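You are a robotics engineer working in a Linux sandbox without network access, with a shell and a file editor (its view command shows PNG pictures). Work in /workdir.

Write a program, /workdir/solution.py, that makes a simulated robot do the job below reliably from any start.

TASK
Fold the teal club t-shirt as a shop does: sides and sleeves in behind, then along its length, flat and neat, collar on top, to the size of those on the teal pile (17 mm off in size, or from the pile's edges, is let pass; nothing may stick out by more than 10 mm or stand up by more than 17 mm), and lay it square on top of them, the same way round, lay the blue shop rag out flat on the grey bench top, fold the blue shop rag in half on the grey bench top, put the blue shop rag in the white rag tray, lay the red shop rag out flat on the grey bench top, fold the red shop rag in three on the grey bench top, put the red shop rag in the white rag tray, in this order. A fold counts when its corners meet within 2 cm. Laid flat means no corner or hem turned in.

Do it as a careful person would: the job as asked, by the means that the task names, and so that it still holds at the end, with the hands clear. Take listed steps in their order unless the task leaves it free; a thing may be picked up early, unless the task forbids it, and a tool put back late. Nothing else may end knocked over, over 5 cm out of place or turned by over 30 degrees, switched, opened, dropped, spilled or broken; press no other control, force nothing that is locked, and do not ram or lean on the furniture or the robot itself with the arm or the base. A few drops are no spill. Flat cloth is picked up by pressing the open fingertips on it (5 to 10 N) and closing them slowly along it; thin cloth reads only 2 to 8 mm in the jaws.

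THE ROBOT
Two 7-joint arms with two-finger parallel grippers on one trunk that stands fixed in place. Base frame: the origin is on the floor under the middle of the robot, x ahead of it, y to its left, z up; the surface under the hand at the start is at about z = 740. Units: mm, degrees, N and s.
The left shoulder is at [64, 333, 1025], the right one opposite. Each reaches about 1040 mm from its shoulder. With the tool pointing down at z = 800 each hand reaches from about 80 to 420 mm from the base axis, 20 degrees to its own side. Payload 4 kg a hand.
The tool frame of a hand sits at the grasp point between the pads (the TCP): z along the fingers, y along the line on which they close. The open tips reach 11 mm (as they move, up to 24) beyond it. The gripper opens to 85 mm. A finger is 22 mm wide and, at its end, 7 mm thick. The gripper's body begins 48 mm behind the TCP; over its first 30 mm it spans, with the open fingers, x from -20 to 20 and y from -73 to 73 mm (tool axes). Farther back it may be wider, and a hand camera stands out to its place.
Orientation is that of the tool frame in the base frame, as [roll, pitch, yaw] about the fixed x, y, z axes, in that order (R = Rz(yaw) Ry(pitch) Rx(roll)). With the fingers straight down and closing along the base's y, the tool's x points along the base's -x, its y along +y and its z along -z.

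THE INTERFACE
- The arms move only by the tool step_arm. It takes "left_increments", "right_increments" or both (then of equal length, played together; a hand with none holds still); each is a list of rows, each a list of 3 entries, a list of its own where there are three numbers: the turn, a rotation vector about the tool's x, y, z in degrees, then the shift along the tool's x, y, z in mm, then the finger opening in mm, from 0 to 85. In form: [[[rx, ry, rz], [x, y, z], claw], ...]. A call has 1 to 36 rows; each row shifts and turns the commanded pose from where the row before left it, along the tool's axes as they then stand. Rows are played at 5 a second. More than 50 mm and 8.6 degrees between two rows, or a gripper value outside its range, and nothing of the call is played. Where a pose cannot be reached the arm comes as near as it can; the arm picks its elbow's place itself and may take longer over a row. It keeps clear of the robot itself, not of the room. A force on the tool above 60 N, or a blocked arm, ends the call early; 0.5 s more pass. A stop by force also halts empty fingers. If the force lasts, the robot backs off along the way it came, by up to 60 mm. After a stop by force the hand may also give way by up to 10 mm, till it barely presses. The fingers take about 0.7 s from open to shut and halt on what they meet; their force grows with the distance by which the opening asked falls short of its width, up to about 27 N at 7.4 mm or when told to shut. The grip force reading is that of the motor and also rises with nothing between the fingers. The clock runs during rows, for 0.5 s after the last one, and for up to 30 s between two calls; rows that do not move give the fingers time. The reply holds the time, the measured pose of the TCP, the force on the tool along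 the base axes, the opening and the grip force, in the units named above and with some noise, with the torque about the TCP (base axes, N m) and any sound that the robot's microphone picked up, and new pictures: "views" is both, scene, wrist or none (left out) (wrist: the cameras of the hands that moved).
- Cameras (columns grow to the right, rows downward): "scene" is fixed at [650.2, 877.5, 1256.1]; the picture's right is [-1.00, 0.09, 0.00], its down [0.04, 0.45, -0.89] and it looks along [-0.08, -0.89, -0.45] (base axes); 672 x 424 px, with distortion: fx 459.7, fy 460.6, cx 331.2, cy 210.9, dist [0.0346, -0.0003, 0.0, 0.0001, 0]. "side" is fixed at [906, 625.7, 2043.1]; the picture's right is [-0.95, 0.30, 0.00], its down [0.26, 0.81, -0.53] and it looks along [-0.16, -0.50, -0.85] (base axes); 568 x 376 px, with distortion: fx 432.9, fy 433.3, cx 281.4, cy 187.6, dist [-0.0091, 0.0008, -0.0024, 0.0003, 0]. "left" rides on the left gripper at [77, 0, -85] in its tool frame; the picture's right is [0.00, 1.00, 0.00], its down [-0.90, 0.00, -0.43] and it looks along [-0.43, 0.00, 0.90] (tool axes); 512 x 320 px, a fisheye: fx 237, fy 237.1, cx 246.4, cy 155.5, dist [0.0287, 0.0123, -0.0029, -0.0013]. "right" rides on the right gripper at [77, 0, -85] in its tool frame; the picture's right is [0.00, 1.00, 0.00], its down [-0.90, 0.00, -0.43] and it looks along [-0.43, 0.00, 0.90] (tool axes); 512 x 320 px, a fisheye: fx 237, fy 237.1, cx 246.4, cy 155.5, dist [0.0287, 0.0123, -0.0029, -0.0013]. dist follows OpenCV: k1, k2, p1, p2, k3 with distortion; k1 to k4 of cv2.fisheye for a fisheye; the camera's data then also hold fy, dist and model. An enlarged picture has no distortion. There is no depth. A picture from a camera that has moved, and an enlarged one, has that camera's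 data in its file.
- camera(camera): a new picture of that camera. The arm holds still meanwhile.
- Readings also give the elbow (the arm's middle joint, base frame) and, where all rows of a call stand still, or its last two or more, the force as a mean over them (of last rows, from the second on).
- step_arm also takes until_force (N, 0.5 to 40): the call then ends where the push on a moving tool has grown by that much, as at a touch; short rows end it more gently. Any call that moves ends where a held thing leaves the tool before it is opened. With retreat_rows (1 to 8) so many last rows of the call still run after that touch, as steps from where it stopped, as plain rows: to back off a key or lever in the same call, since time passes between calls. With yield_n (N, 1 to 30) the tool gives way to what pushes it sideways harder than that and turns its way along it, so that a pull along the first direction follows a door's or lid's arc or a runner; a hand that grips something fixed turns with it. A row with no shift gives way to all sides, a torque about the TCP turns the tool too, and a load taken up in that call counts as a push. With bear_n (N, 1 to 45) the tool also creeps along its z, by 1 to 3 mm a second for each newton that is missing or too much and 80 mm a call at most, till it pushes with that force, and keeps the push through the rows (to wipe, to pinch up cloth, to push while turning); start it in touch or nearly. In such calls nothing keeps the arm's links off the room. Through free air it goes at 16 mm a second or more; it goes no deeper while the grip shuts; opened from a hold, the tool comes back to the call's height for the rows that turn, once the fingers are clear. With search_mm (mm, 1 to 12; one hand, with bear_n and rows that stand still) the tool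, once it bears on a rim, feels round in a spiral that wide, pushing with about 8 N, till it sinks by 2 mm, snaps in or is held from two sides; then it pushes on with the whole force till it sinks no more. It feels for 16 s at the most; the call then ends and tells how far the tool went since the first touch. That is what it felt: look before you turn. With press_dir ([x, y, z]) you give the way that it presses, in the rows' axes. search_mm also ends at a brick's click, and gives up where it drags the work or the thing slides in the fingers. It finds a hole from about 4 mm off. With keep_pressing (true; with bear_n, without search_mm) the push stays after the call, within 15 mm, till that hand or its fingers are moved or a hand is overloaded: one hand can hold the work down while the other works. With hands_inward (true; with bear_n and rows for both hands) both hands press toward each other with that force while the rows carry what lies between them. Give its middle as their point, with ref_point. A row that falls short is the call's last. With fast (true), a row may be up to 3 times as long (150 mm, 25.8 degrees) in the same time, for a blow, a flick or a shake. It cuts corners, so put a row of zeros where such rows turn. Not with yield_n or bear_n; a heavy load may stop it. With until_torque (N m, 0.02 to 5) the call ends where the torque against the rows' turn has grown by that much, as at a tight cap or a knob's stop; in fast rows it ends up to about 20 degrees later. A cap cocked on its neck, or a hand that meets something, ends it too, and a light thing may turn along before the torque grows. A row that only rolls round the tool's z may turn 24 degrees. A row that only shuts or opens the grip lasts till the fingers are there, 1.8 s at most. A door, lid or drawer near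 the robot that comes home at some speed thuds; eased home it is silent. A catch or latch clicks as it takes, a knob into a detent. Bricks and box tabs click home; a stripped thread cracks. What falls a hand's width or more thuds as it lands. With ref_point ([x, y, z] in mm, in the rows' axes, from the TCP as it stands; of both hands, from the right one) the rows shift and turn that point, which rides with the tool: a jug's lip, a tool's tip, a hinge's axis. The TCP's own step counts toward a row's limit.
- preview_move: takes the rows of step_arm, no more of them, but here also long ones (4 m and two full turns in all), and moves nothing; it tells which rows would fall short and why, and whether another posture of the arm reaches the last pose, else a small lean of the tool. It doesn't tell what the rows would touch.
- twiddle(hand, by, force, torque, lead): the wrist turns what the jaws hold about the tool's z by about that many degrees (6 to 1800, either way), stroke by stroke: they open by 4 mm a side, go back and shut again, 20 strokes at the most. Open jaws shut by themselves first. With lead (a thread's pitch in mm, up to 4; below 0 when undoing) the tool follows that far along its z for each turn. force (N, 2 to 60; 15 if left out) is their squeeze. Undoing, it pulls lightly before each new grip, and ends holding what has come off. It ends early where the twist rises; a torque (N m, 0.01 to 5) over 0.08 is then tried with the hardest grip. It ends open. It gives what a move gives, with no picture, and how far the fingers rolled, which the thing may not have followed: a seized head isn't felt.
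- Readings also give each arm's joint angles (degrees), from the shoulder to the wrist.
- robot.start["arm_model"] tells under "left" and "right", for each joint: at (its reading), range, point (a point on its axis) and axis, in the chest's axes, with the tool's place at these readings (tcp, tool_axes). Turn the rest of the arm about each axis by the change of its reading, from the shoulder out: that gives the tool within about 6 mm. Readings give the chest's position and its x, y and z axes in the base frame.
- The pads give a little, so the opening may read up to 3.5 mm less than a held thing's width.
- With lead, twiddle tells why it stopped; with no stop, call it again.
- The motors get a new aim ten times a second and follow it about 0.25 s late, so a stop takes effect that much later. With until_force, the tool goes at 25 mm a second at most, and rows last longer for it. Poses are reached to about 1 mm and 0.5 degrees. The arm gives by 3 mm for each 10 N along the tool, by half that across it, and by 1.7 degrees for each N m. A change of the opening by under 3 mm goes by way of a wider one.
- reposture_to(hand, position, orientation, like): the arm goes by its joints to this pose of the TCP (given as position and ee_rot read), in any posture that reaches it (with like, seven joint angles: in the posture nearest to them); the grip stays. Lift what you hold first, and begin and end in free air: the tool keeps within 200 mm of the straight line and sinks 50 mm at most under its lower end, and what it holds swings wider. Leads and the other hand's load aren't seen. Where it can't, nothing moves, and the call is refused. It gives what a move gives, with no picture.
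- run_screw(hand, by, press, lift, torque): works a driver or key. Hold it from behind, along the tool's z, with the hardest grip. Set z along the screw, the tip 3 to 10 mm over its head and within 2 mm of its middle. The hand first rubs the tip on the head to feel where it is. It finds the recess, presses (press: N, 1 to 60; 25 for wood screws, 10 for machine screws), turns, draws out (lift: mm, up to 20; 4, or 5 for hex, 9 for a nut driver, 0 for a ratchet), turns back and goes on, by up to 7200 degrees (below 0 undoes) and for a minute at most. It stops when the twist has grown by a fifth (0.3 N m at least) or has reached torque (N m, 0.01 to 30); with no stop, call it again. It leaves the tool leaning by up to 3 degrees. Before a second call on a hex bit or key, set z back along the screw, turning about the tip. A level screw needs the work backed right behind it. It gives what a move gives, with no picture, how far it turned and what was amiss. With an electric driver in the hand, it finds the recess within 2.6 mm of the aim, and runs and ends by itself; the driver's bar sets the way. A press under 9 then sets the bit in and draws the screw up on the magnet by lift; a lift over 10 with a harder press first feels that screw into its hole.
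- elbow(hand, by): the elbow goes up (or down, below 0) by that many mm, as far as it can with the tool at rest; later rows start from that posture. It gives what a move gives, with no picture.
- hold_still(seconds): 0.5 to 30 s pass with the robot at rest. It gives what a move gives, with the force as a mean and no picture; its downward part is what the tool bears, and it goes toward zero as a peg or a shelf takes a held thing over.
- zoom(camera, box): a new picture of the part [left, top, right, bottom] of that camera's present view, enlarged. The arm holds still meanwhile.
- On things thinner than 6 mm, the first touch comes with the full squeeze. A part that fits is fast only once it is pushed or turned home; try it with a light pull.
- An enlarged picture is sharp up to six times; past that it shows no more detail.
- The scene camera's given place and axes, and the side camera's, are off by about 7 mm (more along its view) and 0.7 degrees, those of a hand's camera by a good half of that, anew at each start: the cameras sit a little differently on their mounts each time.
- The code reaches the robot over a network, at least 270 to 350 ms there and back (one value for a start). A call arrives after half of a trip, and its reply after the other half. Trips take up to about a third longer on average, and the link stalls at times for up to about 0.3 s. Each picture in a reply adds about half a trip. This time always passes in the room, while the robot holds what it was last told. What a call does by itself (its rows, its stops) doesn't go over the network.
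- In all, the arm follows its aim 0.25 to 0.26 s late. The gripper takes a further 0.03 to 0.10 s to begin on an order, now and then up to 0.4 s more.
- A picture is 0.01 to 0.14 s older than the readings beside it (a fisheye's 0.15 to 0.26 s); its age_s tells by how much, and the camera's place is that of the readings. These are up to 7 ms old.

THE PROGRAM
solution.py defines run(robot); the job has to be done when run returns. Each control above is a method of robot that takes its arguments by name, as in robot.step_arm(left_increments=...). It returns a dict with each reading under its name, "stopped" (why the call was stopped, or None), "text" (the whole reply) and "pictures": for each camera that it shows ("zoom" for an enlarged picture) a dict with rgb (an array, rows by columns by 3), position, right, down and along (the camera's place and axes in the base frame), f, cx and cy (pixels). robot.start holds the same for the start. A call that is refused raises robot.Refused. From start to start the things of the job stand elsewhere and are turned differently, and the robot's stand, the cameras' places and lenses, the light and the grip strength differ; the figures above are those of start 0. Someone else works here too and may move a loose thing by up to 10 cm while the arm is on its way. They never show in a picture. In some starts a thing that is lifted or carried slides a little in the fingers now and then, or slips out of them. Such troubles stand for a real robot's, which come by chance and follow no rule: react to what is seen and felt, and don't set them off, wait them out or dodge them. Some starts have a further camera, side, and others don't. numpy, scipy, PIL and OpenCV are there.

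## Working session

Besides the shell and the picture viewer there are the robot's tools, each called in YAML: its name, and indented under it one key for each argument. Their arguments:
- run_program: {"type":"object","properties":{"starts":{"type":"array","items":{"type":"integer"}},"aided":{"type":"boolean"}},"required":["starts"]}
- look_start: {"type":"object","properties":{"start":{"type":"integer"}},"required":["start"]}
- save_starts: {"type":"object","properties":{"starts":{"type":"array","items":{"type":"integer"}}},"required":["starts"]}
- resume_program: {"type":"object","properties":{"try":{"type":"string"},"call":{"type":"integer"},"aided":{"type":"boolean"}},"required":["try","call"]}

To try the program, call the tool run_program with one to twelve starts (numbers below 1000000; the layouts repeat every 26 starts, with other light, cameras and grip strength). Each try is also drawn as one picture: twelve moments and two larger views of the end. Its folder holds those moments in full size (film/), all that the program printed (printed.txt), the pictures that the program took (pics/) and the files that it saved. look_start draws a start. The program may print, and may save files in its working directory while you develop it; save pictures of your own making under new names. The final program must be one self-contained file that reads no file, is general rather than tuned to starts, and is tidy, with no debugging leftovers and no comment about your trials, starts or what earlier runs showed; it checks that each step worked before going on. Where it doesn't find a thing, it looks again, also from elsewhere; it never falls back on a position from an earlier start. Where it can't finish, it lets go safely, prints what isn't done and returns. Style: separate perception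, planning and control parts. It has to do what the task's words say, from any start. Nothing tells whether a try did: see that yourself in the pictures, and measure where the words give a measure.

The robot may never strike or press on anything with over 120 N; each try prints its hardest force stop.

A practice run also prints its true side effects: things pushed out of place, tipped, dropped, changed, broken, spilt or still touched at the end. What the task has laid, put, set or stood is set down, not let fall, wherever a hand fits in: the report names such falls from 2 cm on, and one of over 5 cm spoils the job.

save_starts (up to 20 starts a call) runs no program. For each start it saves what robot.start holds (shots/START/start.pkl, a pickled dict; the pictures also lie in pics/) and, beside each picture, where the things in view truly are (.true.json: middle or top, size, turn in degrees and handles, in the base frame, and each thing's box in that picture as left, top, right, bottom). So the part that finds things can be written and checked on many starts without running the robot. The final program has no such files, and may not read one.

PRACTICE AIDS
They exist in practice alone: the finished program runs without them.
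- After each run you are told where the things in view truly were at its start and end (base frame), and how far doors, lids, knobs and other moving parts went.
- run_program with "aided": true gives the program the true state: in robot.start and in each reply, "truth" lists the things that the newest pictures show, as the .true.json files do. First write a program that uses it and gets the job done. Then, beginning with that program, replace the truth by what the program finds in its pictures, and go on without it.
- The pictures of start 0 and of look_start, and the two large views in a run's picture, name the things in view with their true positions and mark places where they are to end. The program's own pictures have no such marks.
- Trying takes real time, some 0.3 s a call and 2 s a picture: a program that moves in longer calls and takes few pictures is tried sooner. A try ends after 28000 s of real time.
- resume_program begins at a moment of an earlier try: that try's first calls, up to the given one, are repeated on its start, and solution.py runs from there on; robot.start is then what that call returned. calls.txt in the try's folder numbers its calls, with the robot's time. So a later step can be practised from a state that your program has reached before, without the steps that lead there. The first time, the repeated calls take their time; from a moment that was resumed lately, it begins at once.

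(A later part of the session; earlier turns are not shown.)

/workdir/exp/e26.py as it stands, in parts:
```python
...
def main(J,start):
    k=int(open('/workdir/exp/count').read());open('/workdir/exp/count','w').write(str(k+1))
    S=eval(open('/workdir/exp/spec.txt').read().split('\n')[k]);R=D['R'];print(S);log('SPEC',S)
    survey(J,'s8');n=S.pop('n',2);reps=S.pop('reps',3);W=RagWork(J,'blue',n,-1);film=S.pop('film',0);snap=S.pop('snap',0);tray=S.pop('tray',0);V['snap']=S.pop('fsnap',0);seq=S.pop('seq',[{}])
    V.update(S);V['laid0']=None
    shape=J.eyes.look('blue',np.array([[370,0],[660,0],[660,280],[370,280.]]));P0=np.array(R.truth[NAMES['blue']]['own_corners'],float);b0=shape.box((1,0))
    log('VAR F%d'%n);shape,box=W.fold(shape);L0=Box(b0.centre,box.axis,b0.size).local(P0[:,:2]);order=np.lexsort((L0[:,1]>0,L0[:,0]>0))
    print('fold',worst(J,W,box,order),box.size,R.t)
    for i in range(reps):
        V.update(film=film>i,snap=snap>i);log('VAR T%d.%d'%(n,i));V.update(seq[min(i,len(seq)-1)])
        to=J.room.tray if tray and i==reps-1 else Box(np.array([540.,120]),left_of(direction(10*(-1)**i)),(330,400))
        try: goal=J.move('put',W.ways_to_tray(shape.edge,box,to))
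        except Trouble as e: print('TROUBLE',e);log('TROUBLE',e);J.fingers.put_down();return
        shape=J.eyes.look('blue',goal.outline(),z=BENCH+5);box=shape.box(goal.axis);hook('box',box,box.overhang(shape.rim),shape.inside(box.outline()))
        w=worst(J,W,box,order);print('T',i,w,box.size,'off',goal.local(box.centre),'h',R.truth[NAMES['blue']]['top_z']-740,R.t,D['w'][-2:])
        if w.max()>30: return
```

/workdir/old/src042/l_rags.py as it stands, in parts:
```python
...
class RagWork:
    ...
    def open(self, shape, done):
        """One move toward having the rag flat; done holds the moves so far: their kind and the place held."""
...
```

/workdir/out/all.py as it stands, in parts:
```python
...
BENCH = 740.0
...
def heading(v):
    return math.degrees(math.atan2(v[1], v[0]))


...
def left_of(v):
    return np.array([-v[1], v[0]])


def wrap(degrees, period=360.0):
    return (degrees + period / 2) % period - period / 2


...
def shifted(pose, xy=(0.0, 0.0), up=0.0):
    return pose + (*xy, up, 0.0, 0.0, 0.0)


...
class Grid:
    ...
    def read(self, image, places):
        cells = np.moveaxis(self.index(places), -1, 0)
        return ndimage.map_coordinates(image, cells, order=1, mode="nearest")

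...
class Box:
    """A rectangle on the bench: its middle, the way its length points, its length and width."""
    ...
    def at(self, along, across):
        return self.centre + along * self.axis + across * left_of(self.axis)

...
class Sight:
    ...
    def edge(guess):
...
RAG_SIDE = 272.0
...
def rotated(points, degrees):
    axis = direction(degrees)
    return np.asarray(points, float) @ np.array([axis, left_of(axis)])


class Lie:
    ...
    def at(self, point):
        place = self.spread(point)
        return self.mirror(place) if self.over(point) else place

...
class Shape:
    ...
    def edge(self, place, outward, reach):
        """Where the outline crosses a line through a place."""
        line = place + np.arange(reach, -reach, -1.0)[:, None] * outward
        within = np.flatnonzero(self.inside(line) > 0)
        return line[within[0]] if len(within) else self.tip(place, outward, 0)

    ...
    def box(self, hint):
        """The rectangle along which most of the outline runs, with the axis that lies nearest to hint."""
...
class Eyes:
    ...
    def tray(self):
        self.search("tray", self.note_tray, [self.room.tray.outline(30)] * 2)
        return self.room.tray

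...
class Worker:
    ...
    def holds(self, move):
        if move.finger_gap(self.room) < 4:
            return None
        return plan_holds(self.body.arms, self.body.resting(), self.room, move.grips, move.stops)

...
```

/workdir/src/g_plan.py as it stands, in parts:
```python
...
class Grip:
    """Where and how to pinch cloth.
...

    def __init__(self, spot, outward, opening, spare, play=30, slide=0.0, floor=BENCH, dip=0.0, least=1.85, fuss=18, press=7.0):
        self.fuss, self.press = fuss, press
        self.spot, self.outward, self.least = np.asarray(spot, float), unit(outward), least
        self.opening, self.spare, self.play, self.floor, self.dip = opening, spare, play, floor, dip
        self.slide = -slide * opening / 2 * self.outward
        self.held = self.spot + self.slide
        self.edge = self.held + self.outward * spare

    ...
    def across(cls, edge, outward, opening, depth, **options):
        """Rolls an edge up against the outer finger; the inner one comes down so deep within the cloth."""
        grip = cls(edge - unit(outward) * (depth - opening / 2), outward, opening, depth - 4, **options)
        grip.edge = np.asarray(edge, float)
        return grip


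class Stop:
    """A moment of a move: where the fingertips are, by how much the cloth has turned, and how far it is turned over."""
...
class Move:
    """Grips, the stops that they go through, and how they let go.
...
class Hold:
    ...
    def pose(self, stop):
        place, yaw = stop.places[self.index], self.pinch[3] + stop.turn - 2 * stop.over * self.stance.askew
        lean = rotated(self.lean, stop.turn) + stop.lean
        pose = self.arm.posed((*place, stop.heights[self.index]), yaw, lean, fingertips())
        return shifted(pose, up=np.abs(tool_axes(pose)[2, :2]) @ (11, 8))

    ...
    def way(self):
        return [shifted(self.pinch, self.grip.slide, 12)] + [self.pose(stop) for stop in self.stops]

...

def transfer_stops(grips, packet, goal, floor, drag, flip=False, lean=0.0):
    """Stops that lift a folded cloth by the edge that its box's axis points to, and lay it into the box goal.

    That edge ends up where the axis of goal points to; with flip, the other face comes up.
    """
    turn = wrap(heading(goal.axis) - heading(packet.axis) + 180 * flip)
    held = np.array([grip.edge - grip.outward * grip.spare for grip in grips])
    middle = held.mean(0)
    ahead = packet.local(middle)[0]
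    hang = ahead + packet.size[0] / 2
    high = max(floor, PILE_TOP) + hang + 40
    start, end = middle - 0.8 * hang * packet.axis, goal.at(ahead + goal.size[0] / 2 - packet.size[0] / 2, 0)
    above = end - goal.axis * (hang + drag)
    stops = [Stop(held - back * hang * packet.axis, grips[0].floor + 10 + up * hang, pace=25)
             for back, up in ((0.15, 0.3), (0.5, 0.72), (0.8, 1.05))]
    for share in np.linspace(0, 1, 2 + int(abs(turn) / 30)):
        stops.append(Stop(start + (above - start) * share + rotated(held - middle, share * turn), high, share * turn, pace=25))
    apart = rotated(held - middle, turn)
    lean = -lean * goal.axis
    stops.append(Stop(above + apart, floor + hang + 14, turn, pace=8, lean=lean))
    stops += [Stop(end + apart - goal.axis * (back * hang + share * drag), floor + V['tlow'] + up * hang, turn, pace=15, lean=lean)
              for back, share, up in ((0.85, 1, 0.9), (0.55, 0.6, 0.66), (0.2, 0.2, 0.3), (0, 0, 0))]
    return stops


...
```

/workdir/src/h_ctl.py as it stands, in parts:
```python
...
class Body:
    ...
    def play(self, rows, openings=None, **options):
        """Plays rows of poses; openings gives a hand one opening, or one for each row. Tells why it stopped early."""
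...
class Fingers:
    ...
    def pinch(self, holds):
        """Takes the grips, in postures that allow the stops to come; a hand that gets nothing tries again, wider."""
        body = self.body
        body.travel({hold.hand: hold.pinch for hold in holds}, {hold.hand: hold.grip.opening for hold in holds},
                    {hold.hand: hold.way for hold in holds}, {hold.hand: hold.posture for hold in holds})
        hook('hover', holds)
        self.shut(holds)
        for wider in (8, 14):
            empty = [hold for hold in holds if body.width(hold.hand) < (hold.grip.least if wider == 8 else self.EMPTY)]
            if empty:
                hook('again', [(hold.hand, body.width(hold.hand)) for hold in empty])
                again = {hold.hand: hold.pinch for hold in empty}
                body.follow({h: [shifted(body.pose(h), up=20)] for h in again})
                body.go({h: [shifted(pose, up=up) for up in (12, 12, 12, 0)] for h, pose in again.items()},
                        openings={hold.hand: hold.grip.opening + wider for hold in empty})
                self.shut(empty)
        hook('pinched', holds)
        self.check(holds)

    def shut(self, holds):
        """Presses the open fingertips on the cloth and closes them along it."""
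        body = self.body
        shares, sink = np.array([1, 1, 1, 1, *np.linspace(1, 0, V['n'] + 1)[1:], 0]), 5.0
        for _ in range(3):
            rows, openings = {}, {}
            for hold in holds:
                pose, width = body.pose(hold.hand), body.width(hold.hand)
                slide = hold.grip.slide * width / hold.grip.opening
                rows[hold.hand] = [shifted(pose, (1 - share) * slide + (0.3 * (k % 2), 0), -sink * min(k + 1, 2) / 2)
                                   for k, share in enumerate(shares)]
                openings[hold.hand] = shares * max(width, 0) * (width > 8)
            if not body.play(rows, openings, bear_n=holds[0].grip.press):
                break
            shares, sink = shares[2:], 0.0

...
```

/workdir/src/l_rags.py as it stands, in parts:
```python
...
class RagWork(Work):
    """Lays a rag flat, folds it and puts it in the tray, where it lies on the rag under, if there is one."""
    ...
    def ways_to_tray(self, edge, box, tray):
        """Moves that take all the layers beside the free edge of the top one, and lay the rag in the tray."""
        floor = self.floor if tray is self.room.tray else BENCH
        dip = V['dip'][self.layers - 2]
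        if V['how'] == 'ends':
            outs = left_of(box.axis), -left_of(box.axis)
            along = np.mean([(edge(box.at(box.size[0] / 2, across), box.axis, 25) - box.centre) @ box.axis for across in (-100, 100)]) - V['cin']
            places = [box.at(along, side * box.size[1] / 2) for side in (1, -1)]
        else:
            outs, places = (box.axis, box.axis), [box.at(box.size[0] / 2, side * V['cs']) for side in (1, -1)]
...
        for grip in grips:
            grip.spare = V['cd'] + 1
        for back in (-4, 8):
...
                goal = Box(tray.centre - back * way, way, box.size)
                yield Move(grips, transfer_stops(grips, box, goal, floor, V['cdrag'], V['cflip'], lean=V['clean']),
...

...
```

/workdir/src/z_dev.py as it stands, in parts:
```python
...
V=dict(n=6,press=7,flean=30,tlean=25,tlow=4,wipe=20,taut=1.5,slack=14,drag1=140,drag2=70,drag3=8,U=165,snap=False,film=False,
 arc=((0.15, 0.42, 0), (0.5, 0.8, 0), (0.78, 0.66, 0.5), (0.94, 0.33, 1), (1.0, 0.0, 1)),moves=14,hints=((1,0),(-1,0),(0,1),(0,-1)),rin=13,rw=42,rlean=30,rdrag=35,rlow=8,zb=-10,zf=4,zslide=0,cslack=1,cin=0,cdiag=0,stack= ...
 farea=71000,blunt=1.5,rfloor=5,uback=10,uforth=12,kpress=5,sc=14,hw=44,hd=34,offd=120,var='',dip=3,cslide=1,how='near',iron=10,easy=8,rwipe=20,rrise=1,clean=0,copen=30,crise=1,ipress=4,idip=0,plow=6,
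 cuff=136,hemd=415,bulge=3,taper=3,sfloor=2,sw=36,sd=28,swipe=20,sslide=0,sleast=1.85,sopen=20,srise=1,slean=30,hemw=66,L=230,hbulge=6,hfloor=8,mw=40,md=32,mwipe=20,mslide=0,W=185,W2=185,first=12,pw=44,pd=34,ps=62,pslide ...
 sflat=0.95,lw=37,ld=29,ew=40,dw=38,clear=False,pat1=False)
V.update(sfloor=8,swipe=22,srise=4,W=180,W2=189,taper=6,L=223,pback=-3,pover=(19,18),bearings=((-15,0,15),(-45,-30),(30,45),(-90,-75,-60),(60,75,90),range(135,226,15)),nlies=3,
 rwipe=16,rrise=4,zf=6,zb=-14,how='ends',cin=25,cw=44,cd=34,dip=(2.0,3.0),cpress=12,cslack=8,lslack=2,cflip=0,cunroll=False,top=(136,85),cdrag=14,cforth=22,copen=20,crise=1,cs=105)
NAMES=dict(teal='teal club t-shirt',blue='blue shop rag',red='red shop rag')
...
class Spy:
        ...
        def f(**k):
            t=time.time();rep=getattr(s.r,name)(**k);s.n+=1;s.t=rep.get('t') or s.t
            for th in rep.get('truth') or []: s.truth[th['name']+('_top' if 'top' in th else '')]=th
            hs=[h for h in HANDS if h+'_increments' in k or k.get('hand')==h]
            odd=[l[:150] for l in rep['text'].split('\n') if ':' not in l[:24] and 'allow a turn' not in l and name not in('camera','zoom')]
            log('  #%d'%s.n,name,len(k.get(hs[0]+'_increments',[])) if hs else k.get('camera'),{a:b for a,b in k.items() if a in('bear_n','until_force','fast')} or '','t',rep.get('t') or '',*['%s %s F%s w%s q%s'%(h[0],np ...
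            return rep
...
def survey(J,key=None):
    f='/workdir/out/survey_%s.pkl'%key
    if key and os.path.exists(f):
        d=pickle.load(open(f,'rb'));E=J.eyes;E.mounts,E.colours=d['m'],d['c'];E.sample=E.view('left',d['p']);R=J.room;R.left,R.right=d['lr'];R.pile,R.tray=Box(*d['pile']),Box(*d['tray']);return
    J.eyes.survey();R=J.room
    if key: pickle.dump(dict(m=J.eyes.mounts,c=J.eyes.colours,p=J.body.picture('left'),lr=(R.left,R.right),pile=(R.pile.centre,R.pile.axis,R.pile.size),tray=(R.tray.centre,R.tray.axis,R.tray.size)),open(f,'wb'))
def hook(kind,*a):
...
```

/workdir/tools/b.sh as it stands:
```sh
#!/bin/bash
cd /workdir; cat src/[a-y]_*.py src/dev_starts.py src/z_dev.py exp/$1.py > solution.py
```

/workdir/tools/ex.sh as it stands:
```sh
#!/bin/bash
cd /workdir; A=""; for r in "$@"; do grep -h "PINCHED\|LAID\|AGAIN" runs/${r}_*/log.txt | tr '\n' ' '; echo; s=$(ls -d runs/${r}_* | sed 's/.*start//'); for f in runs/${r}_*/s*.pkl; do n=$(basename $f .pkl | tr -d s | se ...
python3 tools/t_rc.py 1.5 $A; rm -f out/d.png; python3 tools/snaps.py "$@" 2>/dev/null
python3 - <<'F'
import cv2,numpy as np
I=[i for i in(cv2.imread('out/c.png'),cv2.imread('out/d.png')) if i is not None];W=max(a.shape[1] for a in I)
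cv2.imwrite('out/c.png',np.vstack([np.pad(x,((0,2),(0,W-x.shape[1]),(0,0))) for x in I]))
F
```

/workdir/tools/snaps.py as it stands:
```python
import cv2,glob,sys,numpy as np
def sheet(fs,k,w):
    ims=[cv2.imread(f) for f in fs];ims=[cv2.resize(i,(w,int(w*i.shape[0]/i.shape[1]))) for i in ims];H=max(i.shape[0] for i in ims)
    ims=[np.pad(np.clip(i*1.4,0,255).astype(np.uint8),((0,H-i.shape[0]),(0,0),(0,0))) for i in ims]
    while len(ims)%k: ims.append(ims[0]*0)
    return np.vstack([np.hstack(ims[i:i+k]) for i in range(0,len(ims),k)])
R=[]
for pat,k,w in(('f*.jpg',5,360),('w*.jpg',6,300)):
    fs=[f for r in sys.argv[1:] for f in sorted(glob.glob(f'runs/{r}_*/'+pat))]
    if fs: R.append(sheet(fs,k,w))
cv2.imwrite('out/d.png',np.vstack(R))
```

```bash
cd /workdir; python3 - <<'E'
def sub(f,a,b,n=1):
    s=open(f).read();assert s.count(a)>=1,(f,a);open(f,'w').write(s.replace(a,b) if n==0 else s.replace(a,b,n))
sub('src/g_plan.py',"fuss=18, press=7.0):\n        self.fuss, self.press = fuss, press","fuss=18, press=7.0, roll=0.0):\n        self.fuss, self.press, self.roll = fuss, press, roll")
sub('src/g_plan.py',"        self.held = self.spot + self.slide\n","        self.held = self.spot + self.slide - roll * self.outward\n")
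sub('src/g_plan.py',"[shifted(self.pinch, self.grip.slide, 12)]","[shifted(self.pinch, self.grip.held - self.grip.spot, 12)]")
sub('src/h_ctl.py',"""        hook('hover', holds)
        self.shut(holds)
""","""        hook('hover', holds)
        if holds[0].grip.roll:
            self.roll(holds)
        self.shut(holds, 5.0 * (not holds[0].grip.roll))
""")
sub('src/h_ctl.py',"""    def shut(self, holds):""","""    def roll(self, holds):
        \"\"\"Draws the top layer inward with the inner finger, so that the fold rolls up onto it.\"\"\"
        body = self.body
        body.play({hold.hand: [shifted(body.pose(hold.hand), (0.3 * (k % 2), 0) - share * hold.grip.roll * hold.grip.outward, -2.5 * min(k + 1, 2))
                               for k, share in enumerate([0, 0, 0, 0, *np.linspace(0, 1, 7)])] for hold in holds},
                  bear_n=V['rpress'], keep_pressing=True)
        hook('film', holds)

    def shut(self, holds, sink=5.0):""")
sub('src/h_ctl.py',"shares, sink = np.array([1, 1, 1, 1, *np.linspace(1, 0, V['n'] + 1)[1:], 0]), 5.0","shares = np.array([1] * (4 if sink else 1) + [*np.linspace(1, 0, V['n'] + 1)[1:], 0])")
sub('src/l_rags.py',"""        dip = V['dip'][self.layers - 2]
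""","""        dip = V['dip'][self.layers - 2]
        if V['how'] == 'roll':
            out = -box.axis
            grips = [Grip.across(edge(box.at(-box.size[0] / 2, side * V['cs']), out, 25), out, V['cw'], V['cd'], play=10, dip=dip, slide=1,
                                 press=V['cpress'], roll=V['croll']) for side in (1, -1)]
            for back in (0, 10):
                for way in sorted((left_of(tray.axis), -left_of(tray.axis)), key=lambda way: (-1) ** V['cflip'] * -way @ out):
                    goal = Box(tray.centre - back * way, -way, (RAG_SIDE / 2, RAG_SIDE))
                    turn = wrap(heading(way) - heading(out) + 180 * V['cflip'])
                    yield Move(grips, draping_stops(grips, goal.at(21 - RAG_SIDE / 4, 0), way, turn, floor, RAG_SIDE / 2 - 21, V['cdrag']), way, V['rwipe'],
                               result=goal, rise=V['rrise'], slack=V['cslack'])
            return
""")
sub('src/g_plan.py',"def transfer_stops(","""def draping_stops(grips, end, way, turn, floor, hang, drag):
    \"\"\"Stops that lift a ridge till the cloth hangs from it, and draw it down along a way till the ridge's middle is at end.\"\"\"
    held, lean = np.array([grip.held for grip in grips]), -V['rlean'] * way
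    middle, touch = held.mean(0), end - (hang + drag) * way
    start = middle - 0.8 * hang * grips[0].outward * bool(grips[0].roll)
    stops = [Stop(held + 0.4 * (start - middle), BENCH + 0.6 * hang, pace=25), Stop(held + start - middle, BENCH + hang + 20, pace=25)]
    for share in np.linspace(0, 1, 2 + int(abs(turn) / 30)):
        stops.append(Stop(start + (touch - 45 * way - start) * share + rotated(held - middle, share * turn), floor + hang + V['dhigh'], share * turn, pace=25))
    touch = touch + rotated(held - middle, turn)
    return stops + [Stop(touch + along * way, floor + height, turn, pace=15, lean=lean * leaning) for along, height, leaning in (
        (-15, hang + 50, 0), (0, hang + 20, 0), (0.45 * hang, 0.92 * hang, 0), (0.8 * hang + 0.65 * drag, 0.3 * hang, 1), (hang + drag, V['rlow'], 1))]


def transfer_stops(""")
sub('src/z_dev.py',"cpress=12,","cpress=12,rpress=8,dhigh=62,croll=34,")
s=open('exp/e26.py').read()
s=s.replace("    survey(J,'s8');","    survey(J,'s8');RagWork.ways_to_fold=(lambda f:lambda s,sh:(setattr(J,'cost',lambda m:0),f(s,sh))[1])(RagWork.ways_to_fold)\n    ")
open('exp/e26.py','w').write(s)
E
cat > exp/spec.txt <<'E'
dict(n=2,how='roll',cw=48,cd=19,cs=122,cdrag=20,reps=3,snap=2,dip=(1.5,2),cpress=8,cslack=3)
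E
echo 0 > exp/count; tools/b.sh e26
```

```text
(no output)
```

resume_program:
  try: "026_start8"
  call: 72
  aided: true

```text
start 8: the program ran to its end; ended at 303 s after 43 calls; force stops 0; side effects: none; picture: runs/049_start8/film.png
truly, at the start (base frame, mm): teal club t-shirt middle [430.0, 137.0, 772.0], its own corners (two of the hem, then the upper outer ends) [[428.0, 216.0, 741.0], [434.0, 144.0, 741.0], [330.0, 91.0, 741.0], [509.0, 189.0, 741.0]], the middle of its top edge [405.0, 54.0, 745.0], 21% lying open; blue shop rag middle [636.0, 497.0, 765.0], its own corners [[679.0, 426.0, 741.0], [665.0, 538.0, 741.0], [529.0, 528.0, 786.0], [575.0, 391.0, 750.0]], 27% lying open; grey bench top top [610.0, 90.0, 740.0], turned -90.0 degrees; white rag tray top [328.0, -214.0, 744.0], turned 87.0 degrees; red shop rag middle [587.0, -344.0, 761.0], its own corners [[575.0, -344.0, 741.0], [520.0, -306.0, 761.0], [517.0, -348.0, 768.0], [706.0, -402.0, 752.0]], 22% lying open; white rag tray middle [328.0, -214.0, 754.0], turned 87.0 degrees
truly, at the end (base frame, mm): teal club t-shirt middle [817.0, 67.0, 754.0], its own corners (two of the hem, then the upper outer ends) [[801.0, 102.0, 748.0], [759.0, -142.0, 742.0], [823.0, -85.0, 757.0], [853.0, 268.0, 741.0]], the middle of its top edge [896.0, 40.0, 742.0], 40% lying open; blue shop rag middle [526.0, 121.0, 742.0], its own corners [[441.0, 248.0, 743.0], [440.0, 243.0, 743.0], [487.0, -27.0, 746.0], [491.0, -25.0, 741.0]], 52% lying open; grey bench top top [610.0, 90.0, 740.0], turned -90.0 degrees; white rag tray top [328.0, -214.0, 744.0], turned 87.0 degrees; red shop rag middle [587.0, -344.0, 761.0], its own corners [[575.0, -344.0, 741.0], [520.0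, -306.0, 761.0], [517.0, -348.0, 768.0], [706.0, -402.0, 752.0]], 22% lying open; white rag tray middle [328.0, -214.0, 754.0], turned 87.0 degrees; folded club t-shirt middle [465.0, 477.0, 771.0], turned -90.0 degrees
{'n': 2, 'how': 'roll', 'cw': 48, 'cd': 19, 'cs': 122, 'cdrag': 20, 'reps': 3, 'snap': 2, 'dip': (1.5, 2), 'cpress': 8, 'cslack': 3}
fold [4.1 2.8] [137.5 276.3] 216.0
T 0 [4.1 2.2] [137.4 275.6] off [11.  -0.7] h 10.0 245.7 [[2.8, 3.5], [2.8, 3.1]]
T 1 [5.  4.1] [137.7 276.5] off [10.   2.6] h 14.0 275.5 [[3.1, 3.8], [2.8, 2.7]]
T 2 [5.1 4.5] [137.7 277.1] off [11.7 -1.9] h 11.0 301.9 [[3.2, 4.1], [2.8, 3.5]]
```

```bash
cd /workdir; tools/ex.sh 049
```

```text
PINCHED 2.4 2.4 LAID 2.4 2.4 PINCHED 2.8 3.5 LAID 2.8 3.1 PINCHED 3.1 3.8 LAID 2.8 2.7 PINCHED 3.2 4.1 LAID 2.8 3.5 
```

View /workdir/out/c.png

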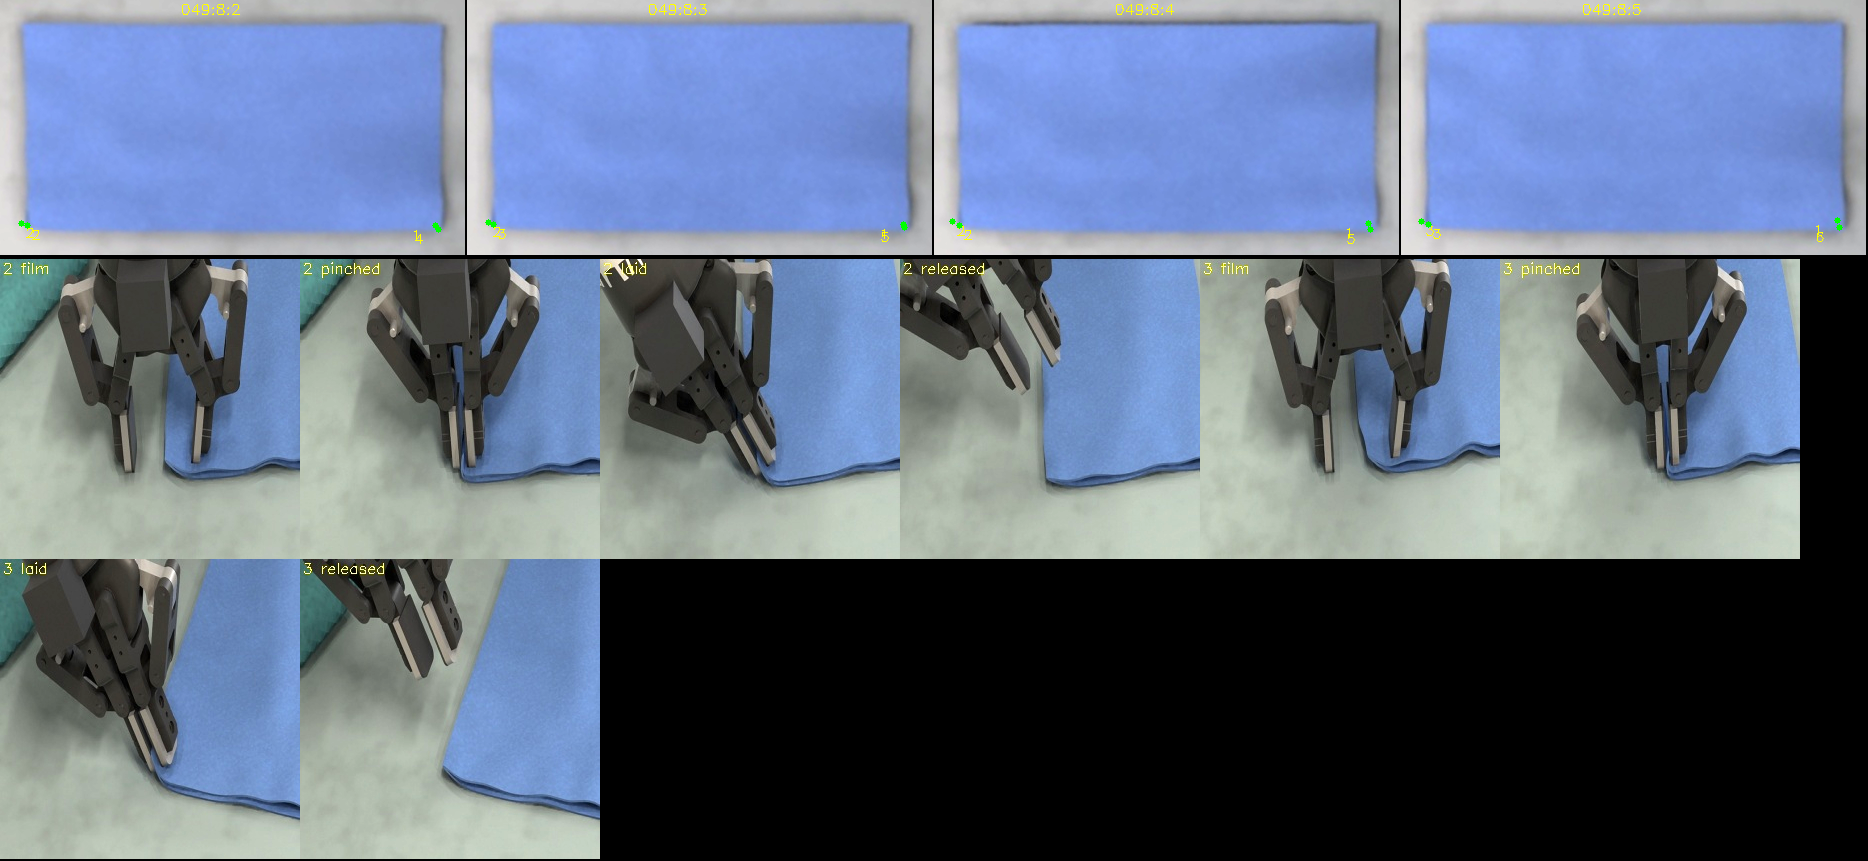

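```bash
cd /workdir; ls; wc -l src/*.py; cat exp/spec.txt; cat exp/e26.py
```

```text
exp
log.txt
old
out
pics
runs
shots
solution.py
src
start0
tools
    69 src/a_head.py
   214 src/b_kin.py
   174 src/d_cam.py
     2 src/dev_starts.py
   168 src/e_see.py
   203 src/f_fit.py
   353 src/g_plan.py
   379 src/h_ctl.py
   129 src/i_eyes.py
   217 src/j_moves.py
   268 src/k_job.py
   233 src/l_rags.py
   101 src/z_dev.py
  2510 total
dict(n=2,how='roll',cw=48,cd=19,cs=122,cdrag=20,reps=3,snap=2,dip=(1.5,2),cpress=8,cslack=3)
def worst(J,W,box,order):
    t=D['R'].truth[NAMES[W.cloth]];P=np.array(t['own_corners'],float);C=box.local(P[:,:2])[order]
    if W.layers==2: return np.array([length(C[0]-C[2]),length(C[1]-C[3])])
    sg=-np.sign(C[:2,0].mean());E=np.c_[sg*C[:,0]+45,136-np.abs(C[:,1])];E[2:,0]=90-E[2:,0];return np.linalg.norm(E,axis=1)
def main(J,start):
    k=int(open('/workdir/exp/count').read());open('/workdir/exp/count','w').write(str(k+1))
    S=eval(open('/workdir/exp/spec.txt').read().split('\n')[k]);R=D['R'];print(S);log('SPEC',S)
    survey(J,'s8');RagWork.ways_to_fold=(lambda f:lambda s,sh:(setattr(J,'cost',lambda m:0),f(s,sh))[1])(RagWork.ways_to_fold)
    n=S.pop('n',2);reps=S.pop('reps',3);W=RagWork(J,'blue',n,-1);film=S.pop('film',0);snap=S.pop('snap',0);tray=S.pop('tray',0);V['snap']=S.pop('fsnap',0);seq=S.pop('seq',[{}])
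    V.update(S);V['laid0']=None
    shape=J.eyes.look('blue',np.array([[370,0],[660,0],[660,280],[370,280.]]));P0=np.array(R.truth[NAMES['blue']]['own_corners'],float);b0=shape.box((1,0))
    log('VAR F%d'%n);shape,box=W.fold(shape);L0=Box(b0.centre,box.axis,b0.size).local(P0[:,:2]);order=np.lexsort((L0[:,1]>0,L0[:,0]>0))
    print('fold',worst(J,W,box,order),box.size,R.t)
    for i in range(reps):
        V.update(film=film>i,snap=snap>i);log('VAR T%d.%d'%(n,i));V.update(seq[min(i,len(seq)-1)])
        to=J.room.tray if tray and i==reps-1 else Box(np.array([540.,120]),left_of(direction(10*(-1)**i)),(330,400))
        try: goal=J.move('put',W.ways_to_tray(shape.edge,box,to))
        except Trouble as e: print('TROUBLE',e);log('TROUBLE',e);J.fingers.put_down();return
        shape=J.eyes.look('blue',goal.outline(),z=BENCH+5);box=shape.box(goal.axis);hook('box',box,box.overhang(shape.rim),shape.inside(box.outline()))
        w=worst(J,W,box,order);print('T',i,w,box.size,'off',goal.local(box.centre),'h',R.truth[NAMES['blue']]['top_z']-740,R.t,D['w'][-2:])
        if w.max()>30: return
```

```bash
cd /workdir; cat src/a_head.py src/l_rags.py
```

```text
import contextlib
import copy
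import functools
import itertools
import math
import time

import cv2
import numpy as np
from scipy import ndimage
from scipy.optimize import least_squares, minimize
from scipy.spatial.transform import Rotation

HANDS = ("left", "right")
OTHER = {"left": "right", "right": "left"}
SIDE = {"left": 1.0, "right": -1.0}
BENCH = 740.0
TRAY_SIZE = (330.0, 200.0)
TRAY_FLOOR = BENCH + 4
TRAY_RIM = BENCH + 28
PILE_SIZE = (217.0, 179.0)
PILE_TOP = BENCH + 40
CLOTHS = {"teal": "teal t-shirt", "blue": "blue rag", "red": "red rag"}


class Trouble(Exception):
    """A step could not be carried out."""


class NoWay(Trouble):
    """The arms cannot make a move; nothing was done."""


class Lost(Trouble):
    """A thing is nowhere to be seen."""


class Untidy(Trouble):
    """A cloth did not come to lie as it should; undo is the move that takes it up again."""

    def __init__(self, flaw, undo):
        super().__init__(flaw)
        self.undo = undo


def unit(v):
    v = np.asarray(v, float)
    return v / max(np.linalg.norm(v), 1e-9)


def length(v):
    return float(np.linalg.norm(v))


def heading(v):
    return math.degrees(math.atan2(v[1], v[0]))


def direction(degrees):
    return np.array([math.cos(math.radians(degrees)), math.sin(math.radians(degrees))])


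def left_of(v):
    return np.array([-v[1], v[0]])


def wrap(degrees, period=360.0):
    return (degrees + period / 2) % period - period / 2



def showing_hems(shape):
    """The pairs of square corners that are the two ends of one hem; the clearest first."""
    found = []
    for a, b in itertools.combinations(shape.corners(), 2):
        line, span = unit(b.tip - a.tip), length(b.tip - a.tip)
        out = left_of(line) * np.sign(left_of(line) @ a.outward)
        askew = max(abs(wrap(heading(a.outward) - heading(out - line))), abs(wrap(heading(b.outward) - heading(out + line))))
        if RAG_SIDE - 40 < span < RAG_SIDE + 16 and askew < 24 and max(a.flaw, b.flaw) < 24:
            found.append((a.flaw + b.flaw + 0.5 * askew + 0.4 * abs(span - RAG_SIDE) + 0.1 * abs(wrap(heading(out), 180)), a, b, out))
    return [entry[1:] for entry in sorted(found, key=lambda entry: entry[0])]


def corner_grip(shape, corner, out):
    """A grip near a square corner, on the side that faces out."""
    toward = min(corner.ways, key=lambda way: abs(way @ out))
    return Grip.across(shape.edge(corner.tip + V['sc'] * toward, out, 15), out, V['hw'], V['hd'], play=20)


def hem_grip(shape, corner, side, distance):
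    """A grip on one of a corner's sides."""
    way = corner.ways[side]
    out = left_of(way) * np.sign(left_of(way) @ corner.outward)
    return Grip.across(shape.edge(corner.tip + distance * way, out, 20), out, V['hw'], V['hd'], play=30)


def spread_corners(shape):
    """The flaw, place and direction of each corner of a rag that shows at about its full size, else nothing."""
    box = shape.box((1, 0))
    if shape.area < 0.92 * RAG_SIDE ** 2 or np.abs(box.size - RAG_SIDE).max() > 20:
        return []
    ways = [unit(place - box.centre) for place in box.outline()]
    tips = [shape.tip(place, way, 40) for place, way in zip(box.outline(), ways)]
    flaws = [25 * max(shape.bluntness(tip) - 1.15, 0) - shape.inside(place) for tip, place in zip(tips, box.outline())]
    hook('flaws', box.size, np.array(flaws))
    return list(zip(flaws, tips, ways))


def lies_flat(shape, corners, leeway):
    """Whether the rag shows at its full size, with four sharp corners."""
    return (shape.area > V['farea'] - 200 * leeway and shape.box((1, 0)).size.min() > RAG_SIDE - 8 - leeway / 2
            and max(flaw for flaw, _, _ in corners) < 13.5 + leeway)


def box_hems(shape, corners):
    """For each hem of a rag that lies spread out: the worse flaw of its corners, two grips and the way out."""
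    box = shape.box((1, 0))
    for out in (box.axis, -box.axis, left_of(box.axis), -left_of(box.axis)):
        places = [box.centre + RAG_SIDE / 2 * out + side * (RAG_SIDE / 2 - V['sc'] - 2) * left_of(out) for side in (1, -1)]
        yield (max(flaw for flaw, _, way in corners if way @ out > 0),
               [Grip.across(shape.edge(place, out, 20), out, V['hw'], V['hd'], play=20) for place in places], out)


class RagWork(Work):
    """Lays a rag flat, folds it and puts it in the tray, where it lies on the rag under, if there is one."""

    HOME = np.array([530.0, 20.0])
    HANG, BEARINGS = 370.0, (90, 270, 75, 105, 255, 285, 60, 120, 240, 300)
    SPREAD = RAG - (RAG_SIDE / 2 - 20, 0)

    def __init__(self, worker, cloth, layers, until, under=None):
        super().__init__(worker, cloth, until)
        self.layers, self.under = layers, under
        self.size = np.array([RAG_SIDE / layers, RAG_SIDE])
        self.floor, self.goal = TRAY_FLOOR + 5 * bool(under), None

    def flatten(self):
        smoothed = tries = 0
        while not self.late(self.GRACE):
            shape = self.look()
            hook('corners', shape)
            corners = spread_corners(shape)
            curled = [corner for corner in corners if smoothed < 2 and corner[0] > (V['iron'], 13.5)[smoothed]]
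            if curled:
                smoothed += 1
                for _, tip, way in curled:
                    self.attempt(self.worker.smooth, tip, way)
            elif corners and lies_flat(shape, corners, 3 * max(tries - 1, 0) + 15 * self.late()):
                hook('flat', True)
                return (shape,)
            else:
                smoothed, tries = 0, tries + bool(corners)
                self.attempt(self.open, shape)
        raise Trouble(f"the {self.name} does not come to lie flat")

    def hem_lays(self, shape):
        """The ways to lay the rag out by a whole hem. If that has not made it flat, it is turned over."""
        kinds, corners = self.kinds, spread_corners(shape)
        over = kinds[-1:] == ["hem"] and bool(corners or kinds[-2:] == ["hem"] * 2 and shape.area > 60000)
        hems = [([corner_grip(shape, corner, out) for corner in (a, b)], out) for a, b, out in showing_hems(shape)[:2]]
        if corners:
            sign = -1 if kinds[-1:] == ["over"] else 1
            hems = [hem[1:] for hem in sorted(box_hems(shape, corners), key=lambda hem: sign * hem[0] - 4 * abs(hem[2][0]))]
        for grips, out in hems:
            yield "over" if over else "hem", dict(grips=grips, footprint=self.SPREAD, lead=-out if over else out, unroll=not over)

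    def lays(self, shape):
        """The ways to lay the rag out with two hands, as kinds and arguments of lay_out; the best first."""
        kinds = self.kinds
        if not (kinds[-1:] == ["hem"] and shape.area < 45000 or kinds[-3:] == ["hem"] * 3 and shape.area < 60000):
            yield from self.hem_lays(shape)
        sides = [(corner, side) for corner in shape.corners() if corner.flaw < 14 for side in (0, 1)]
        sides.sort(key=lambda entry: 3 * entry[0].flaw - entry[0].runs[entry[1]])
        for corner, side in sides[:3]:
            run = corner.runs[side]
            if (run > 160 and shape.area > (66000 if kinds[-2:] == ["part"] * 2 else 45000)
                    or run > 215 and shape.area > 33000 and "part" not in kinds[-2:]):
                far = hem_grip(shape, corner, side, min(run - 16, 250))
                yield "part", dict(grips=[corner_grip(shape, corner, far.outward), far], footprint=self.SPREAD, lead=far.outward, unroll=True)
        for corner, side in sides[:4] if "slant" not in kinds[-3:] else []:
            tip = farthest_tips(shape, corner.tip, 1)[0]
            if corner.runs[side] > 80 and length(tip - corner.tip) > 300:
                yield "slant", dict(grips=[hem_grip(shape, corner, side, min(corner.runs[side] - 20, V['offd'])), tip_grip(shape, tip)],
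                                    footprint=np.array([(15.0, 170), (15, -170), (-90, -200), (-230, 0), (-90, 200)]))
        ends = two_ends(shape)
        if kinds[-1:] == ["draw"] and len(kinds) > 1 and "ends" not in kinds[-4:] and length(ends[0] - ends[1]) > 300:
            yield "ends", dict(grips=[tip_grip(shape, tip) for tip in ends], most=400,
                               footprint=np.array([(15.0, 190), (15, -190), (-200, 0)]))

    def draw_grips(self, shape):
        """Grips for drawing the rag out: its corners and tips, and now and then a side, so as not to go round in circles."""
        kinds = self.kinds
        if kinds[-1:] == ["draw"]:
            tips = farthest_tips(shape, self.held)
        else:
            tips = [corner.tip for corner in shape.corners() if corner.flaw < 10 and min(corner.runs) < 180] + farthest_tips(shape, shape.centre)
        if kinds[-1:] in (["ends"], ["slant"]) or kinds[-1:] == ["draw"] and kinds.count("draw") % 3 == 0:
            tips.insert(0, third_tip(shape, *two_ends(shape)))
        return [tip_grip(shape, tip) for tip in tips]

    def unfold(self, shape, box):
        """Lays the folded rag out again by its top layer, whose free edge the box's axis points to."""
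        spots = [box.at(box.size[0] / 2 - 32, across) for across in (105, -105)]
        if shape.inside(np.array(spots)).min() > 15:
            grips = [Grip(spot, box.axis, 40, 30, play=25, floor=self.room.floor_at(spot)) for spot in spots]
            with contextlib.suppress(NoWay):
                hook('kind', 'unfold')
                self.expected = self.worker.lay_out(self.cloth, shape, grips, self.SPREAD, self.HOME, unroll=True)
                return
        self.taking_up(shape, shape.middle)()

    def ways_to_fold(self, shape):
        """Moves that pinch up a ridge across the flat rag and lay it over; only those after which it can go in the tray."""
        space = self.room.space(self.cloth)
        for hint in V['hints']:
            box = shape.box(hint)
            along = box.size[0] / 2 - V['top'][self.layers - 2] * box.size[0] / RAG_SIDE
            spots = [shape.edge(box.at(along, 0) + side * box.size[1] / 2, side, 25) - V['rin'] * side
                     for side in (left_of(box.axis), -left_of(box.axis))]
            grips = [Grip(spot, box.axis, V['rw'], V['rw'] / 2, play=10) for spot in spots]
            if self.layers == 2:
                stops = halving_stops(grips, -box.axis, RAG_SIDE / 2 - grips[0].spare)
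            else:
                run = box.size[0] / 2 + along - V['zb'] - grips[0].spare
                stops = fold_stops(grips, [spot - run * box.axis for spot in spots], BENCH + V['zf'], V['flean'])
            folded = Box(stops[-1].places.mean(0) + (self.size[0] / 2 + 10) * box.axis, box.axis, self.size)
            if space(folded.outline(30)).min() > 0 and self.worker.cost(self.ways_to_tray(as_planned, folded, self.room.tray)) < math.inf:
                yield Move(grips, stops, -box.axis, V['rwipe'], result=folded, rise=V['rrise'])

    def is_neat(self, shape, box, leeway):
        """Whether the outline is that of the folded rag, with its layers square on each other."""
        wider, longer = box.size - self.size
        return (-6 - leeway < wider < 4 * self.layers + leeway and -5 - 2 * leeway < longer < 9 + leeway / 2
                and box.overhang(shape.rim).max() < 8 + leeway and shape.inside(box.outline()).min() > -11 - leeway)

    def fold(self, shape):
        """Folds the flat rag; gives its shape and its box, whose axis points to the free edge of the top layer."""
        folded = self.worker.move(f"fold the {self.name}", self.ways_to_fold(shape))
        shape = self.eyes.look(self.cloth, folded.outline(20), z=BENCH + 5)
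        box = shape.box(folded.axis)
        hook('box', box, box.overhang(shape.rim), shape.inside(box.outline()))
        self.require(self.is_neat(shape, box, 0), f"the {self.name} is not folded neatly", lambda: self.unfold(shape, box))
        return shape, box

    def ways_to_tray(self, edge, box, tray):
        """Moves that take all the layers beside the free edge of the top one, and lay the rag in the tray."""
        floor = self.floor if tray is self.room.tray else BENCH
        dip = V['dip'][self.layers - 2]
        if V['how'] == 'roll':
            out = -box.axis
            grips = [Grip.across(edge(box.at(-box.size[0] / 2, side * V['cs']), out, 25), out, V['cw'], V['cd'], play=10, dip=dip, slide=1,
                                 press=V['cpress'], roll=V['croll']) for side in (1, -1)]
            for back in (0, 10):
                for way in sorted((left_of(tray.axis), -left_of(tray.axis)), key=lambda way: (-1) ** V['cflip'] * -way @ out):
                    goal = Box(tray.centre - back * way, -way, (RAG_SIDE / 2, RAG_SIDE))
                    turn = wrap(heading(way) - heading(out) + 180 * V['cflip'])
                    yield Move(grips, draping_stops(grips, goal.at(21 - RAG_SIDE / 4, 0), way, turn, floor, RAG_SIDE / 2 - 21, V['cdrag']), way, V['rwipe'],
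                               result=goal, rise=V['rrise'], slack=V['cslack'])
            return
        if V['how'] == 'ends':
            outs = left_of(box.axis), -left_of(box.axis)
            along = np.mean([(edge(box.at(box.size[0] / 2, across), box.axis, 25) - box.centre) @ box.axis for across in (-100, 100)]) - V['cin']
            places = [box.at(along, side * box.size[1] / 2) for side in (1, -1)]
        else:
            outs, places = (box.axis, box.axis), [box.at(box.size[0] / 2, side * V['cs']) for side in (1, -1)]
        grips = [Grip.across(edge(place, out, 25), out, V['cw'], V['cd'], play=10, dip=dip, slide=V['cslide'], press=V['cpress']) for place, out in zip(places, outs)]
        for grip in grips:
            grip.spare = V['cd'] + 1
        for back in (-4, 8):
            for way in sorted((left_of(tray.axis), -left_of(tray.axis)), key=lambda way: (-1) ** V['cflip'] * -way @ box.axis):
                goal = Box(tray.centre - back * way, way, box.size)
                yield Move(grips, transfer_stops(grips, box, goal, floor, V['cdrag'], V['cflip'], lean=V['clean']),
                           [rotated(out, heading(way) - heading(box.axis)) for out in outs], V['cforth'], V['cunroll'], result=goal, opening=V['copen'], rise=V['crise'], slack=V['cslack'])

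    def put_away(self, shape, box):
        self.check_in_tray(self.worker.move(f"put the {self.name} in the tray", self.ways_to_tray(shape.edge, box, self.eyes.tray())))

    def check_in_tray(self, goal):
        self.goal, tray = goal, self.eyes.tray()
        shape = self.eyes.look(self.cloth, goal.outline(), z=self.floor + 5)
        box = shape.box(goal.axis)
        hook('box', box, box.overhang(shape.rim), shape.inside(box.outline()), tray.overhang(shape.rim))
        self.require(self.is_neat(shape, box, 4) and tray.overhang(shape.rim).max() < 0,
                     f"the {self.name} does not lie neatly in the tray", lambda: self.take_out(shape, box))

    def take_out(self, shape, box):
        """Takes the rag out of the tray again, and sees to the one under it."""
        if not self.under:
            return self.unfold(shape, box)
        self.taking_up(shape, shape.middle)()
        self.look()
        if self.under.goal:
            self.under.until = self.until - self.GRACE
            self.under.see_to()

    def see_to(self):
        """Folds the rag anew if it no longer lies neatly in the tray."""
        try:
            self.check_in_tray(self.goal)
        except Trouble as trouble:
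            self.recover(trouble)
            self.flaws = self.do()
```

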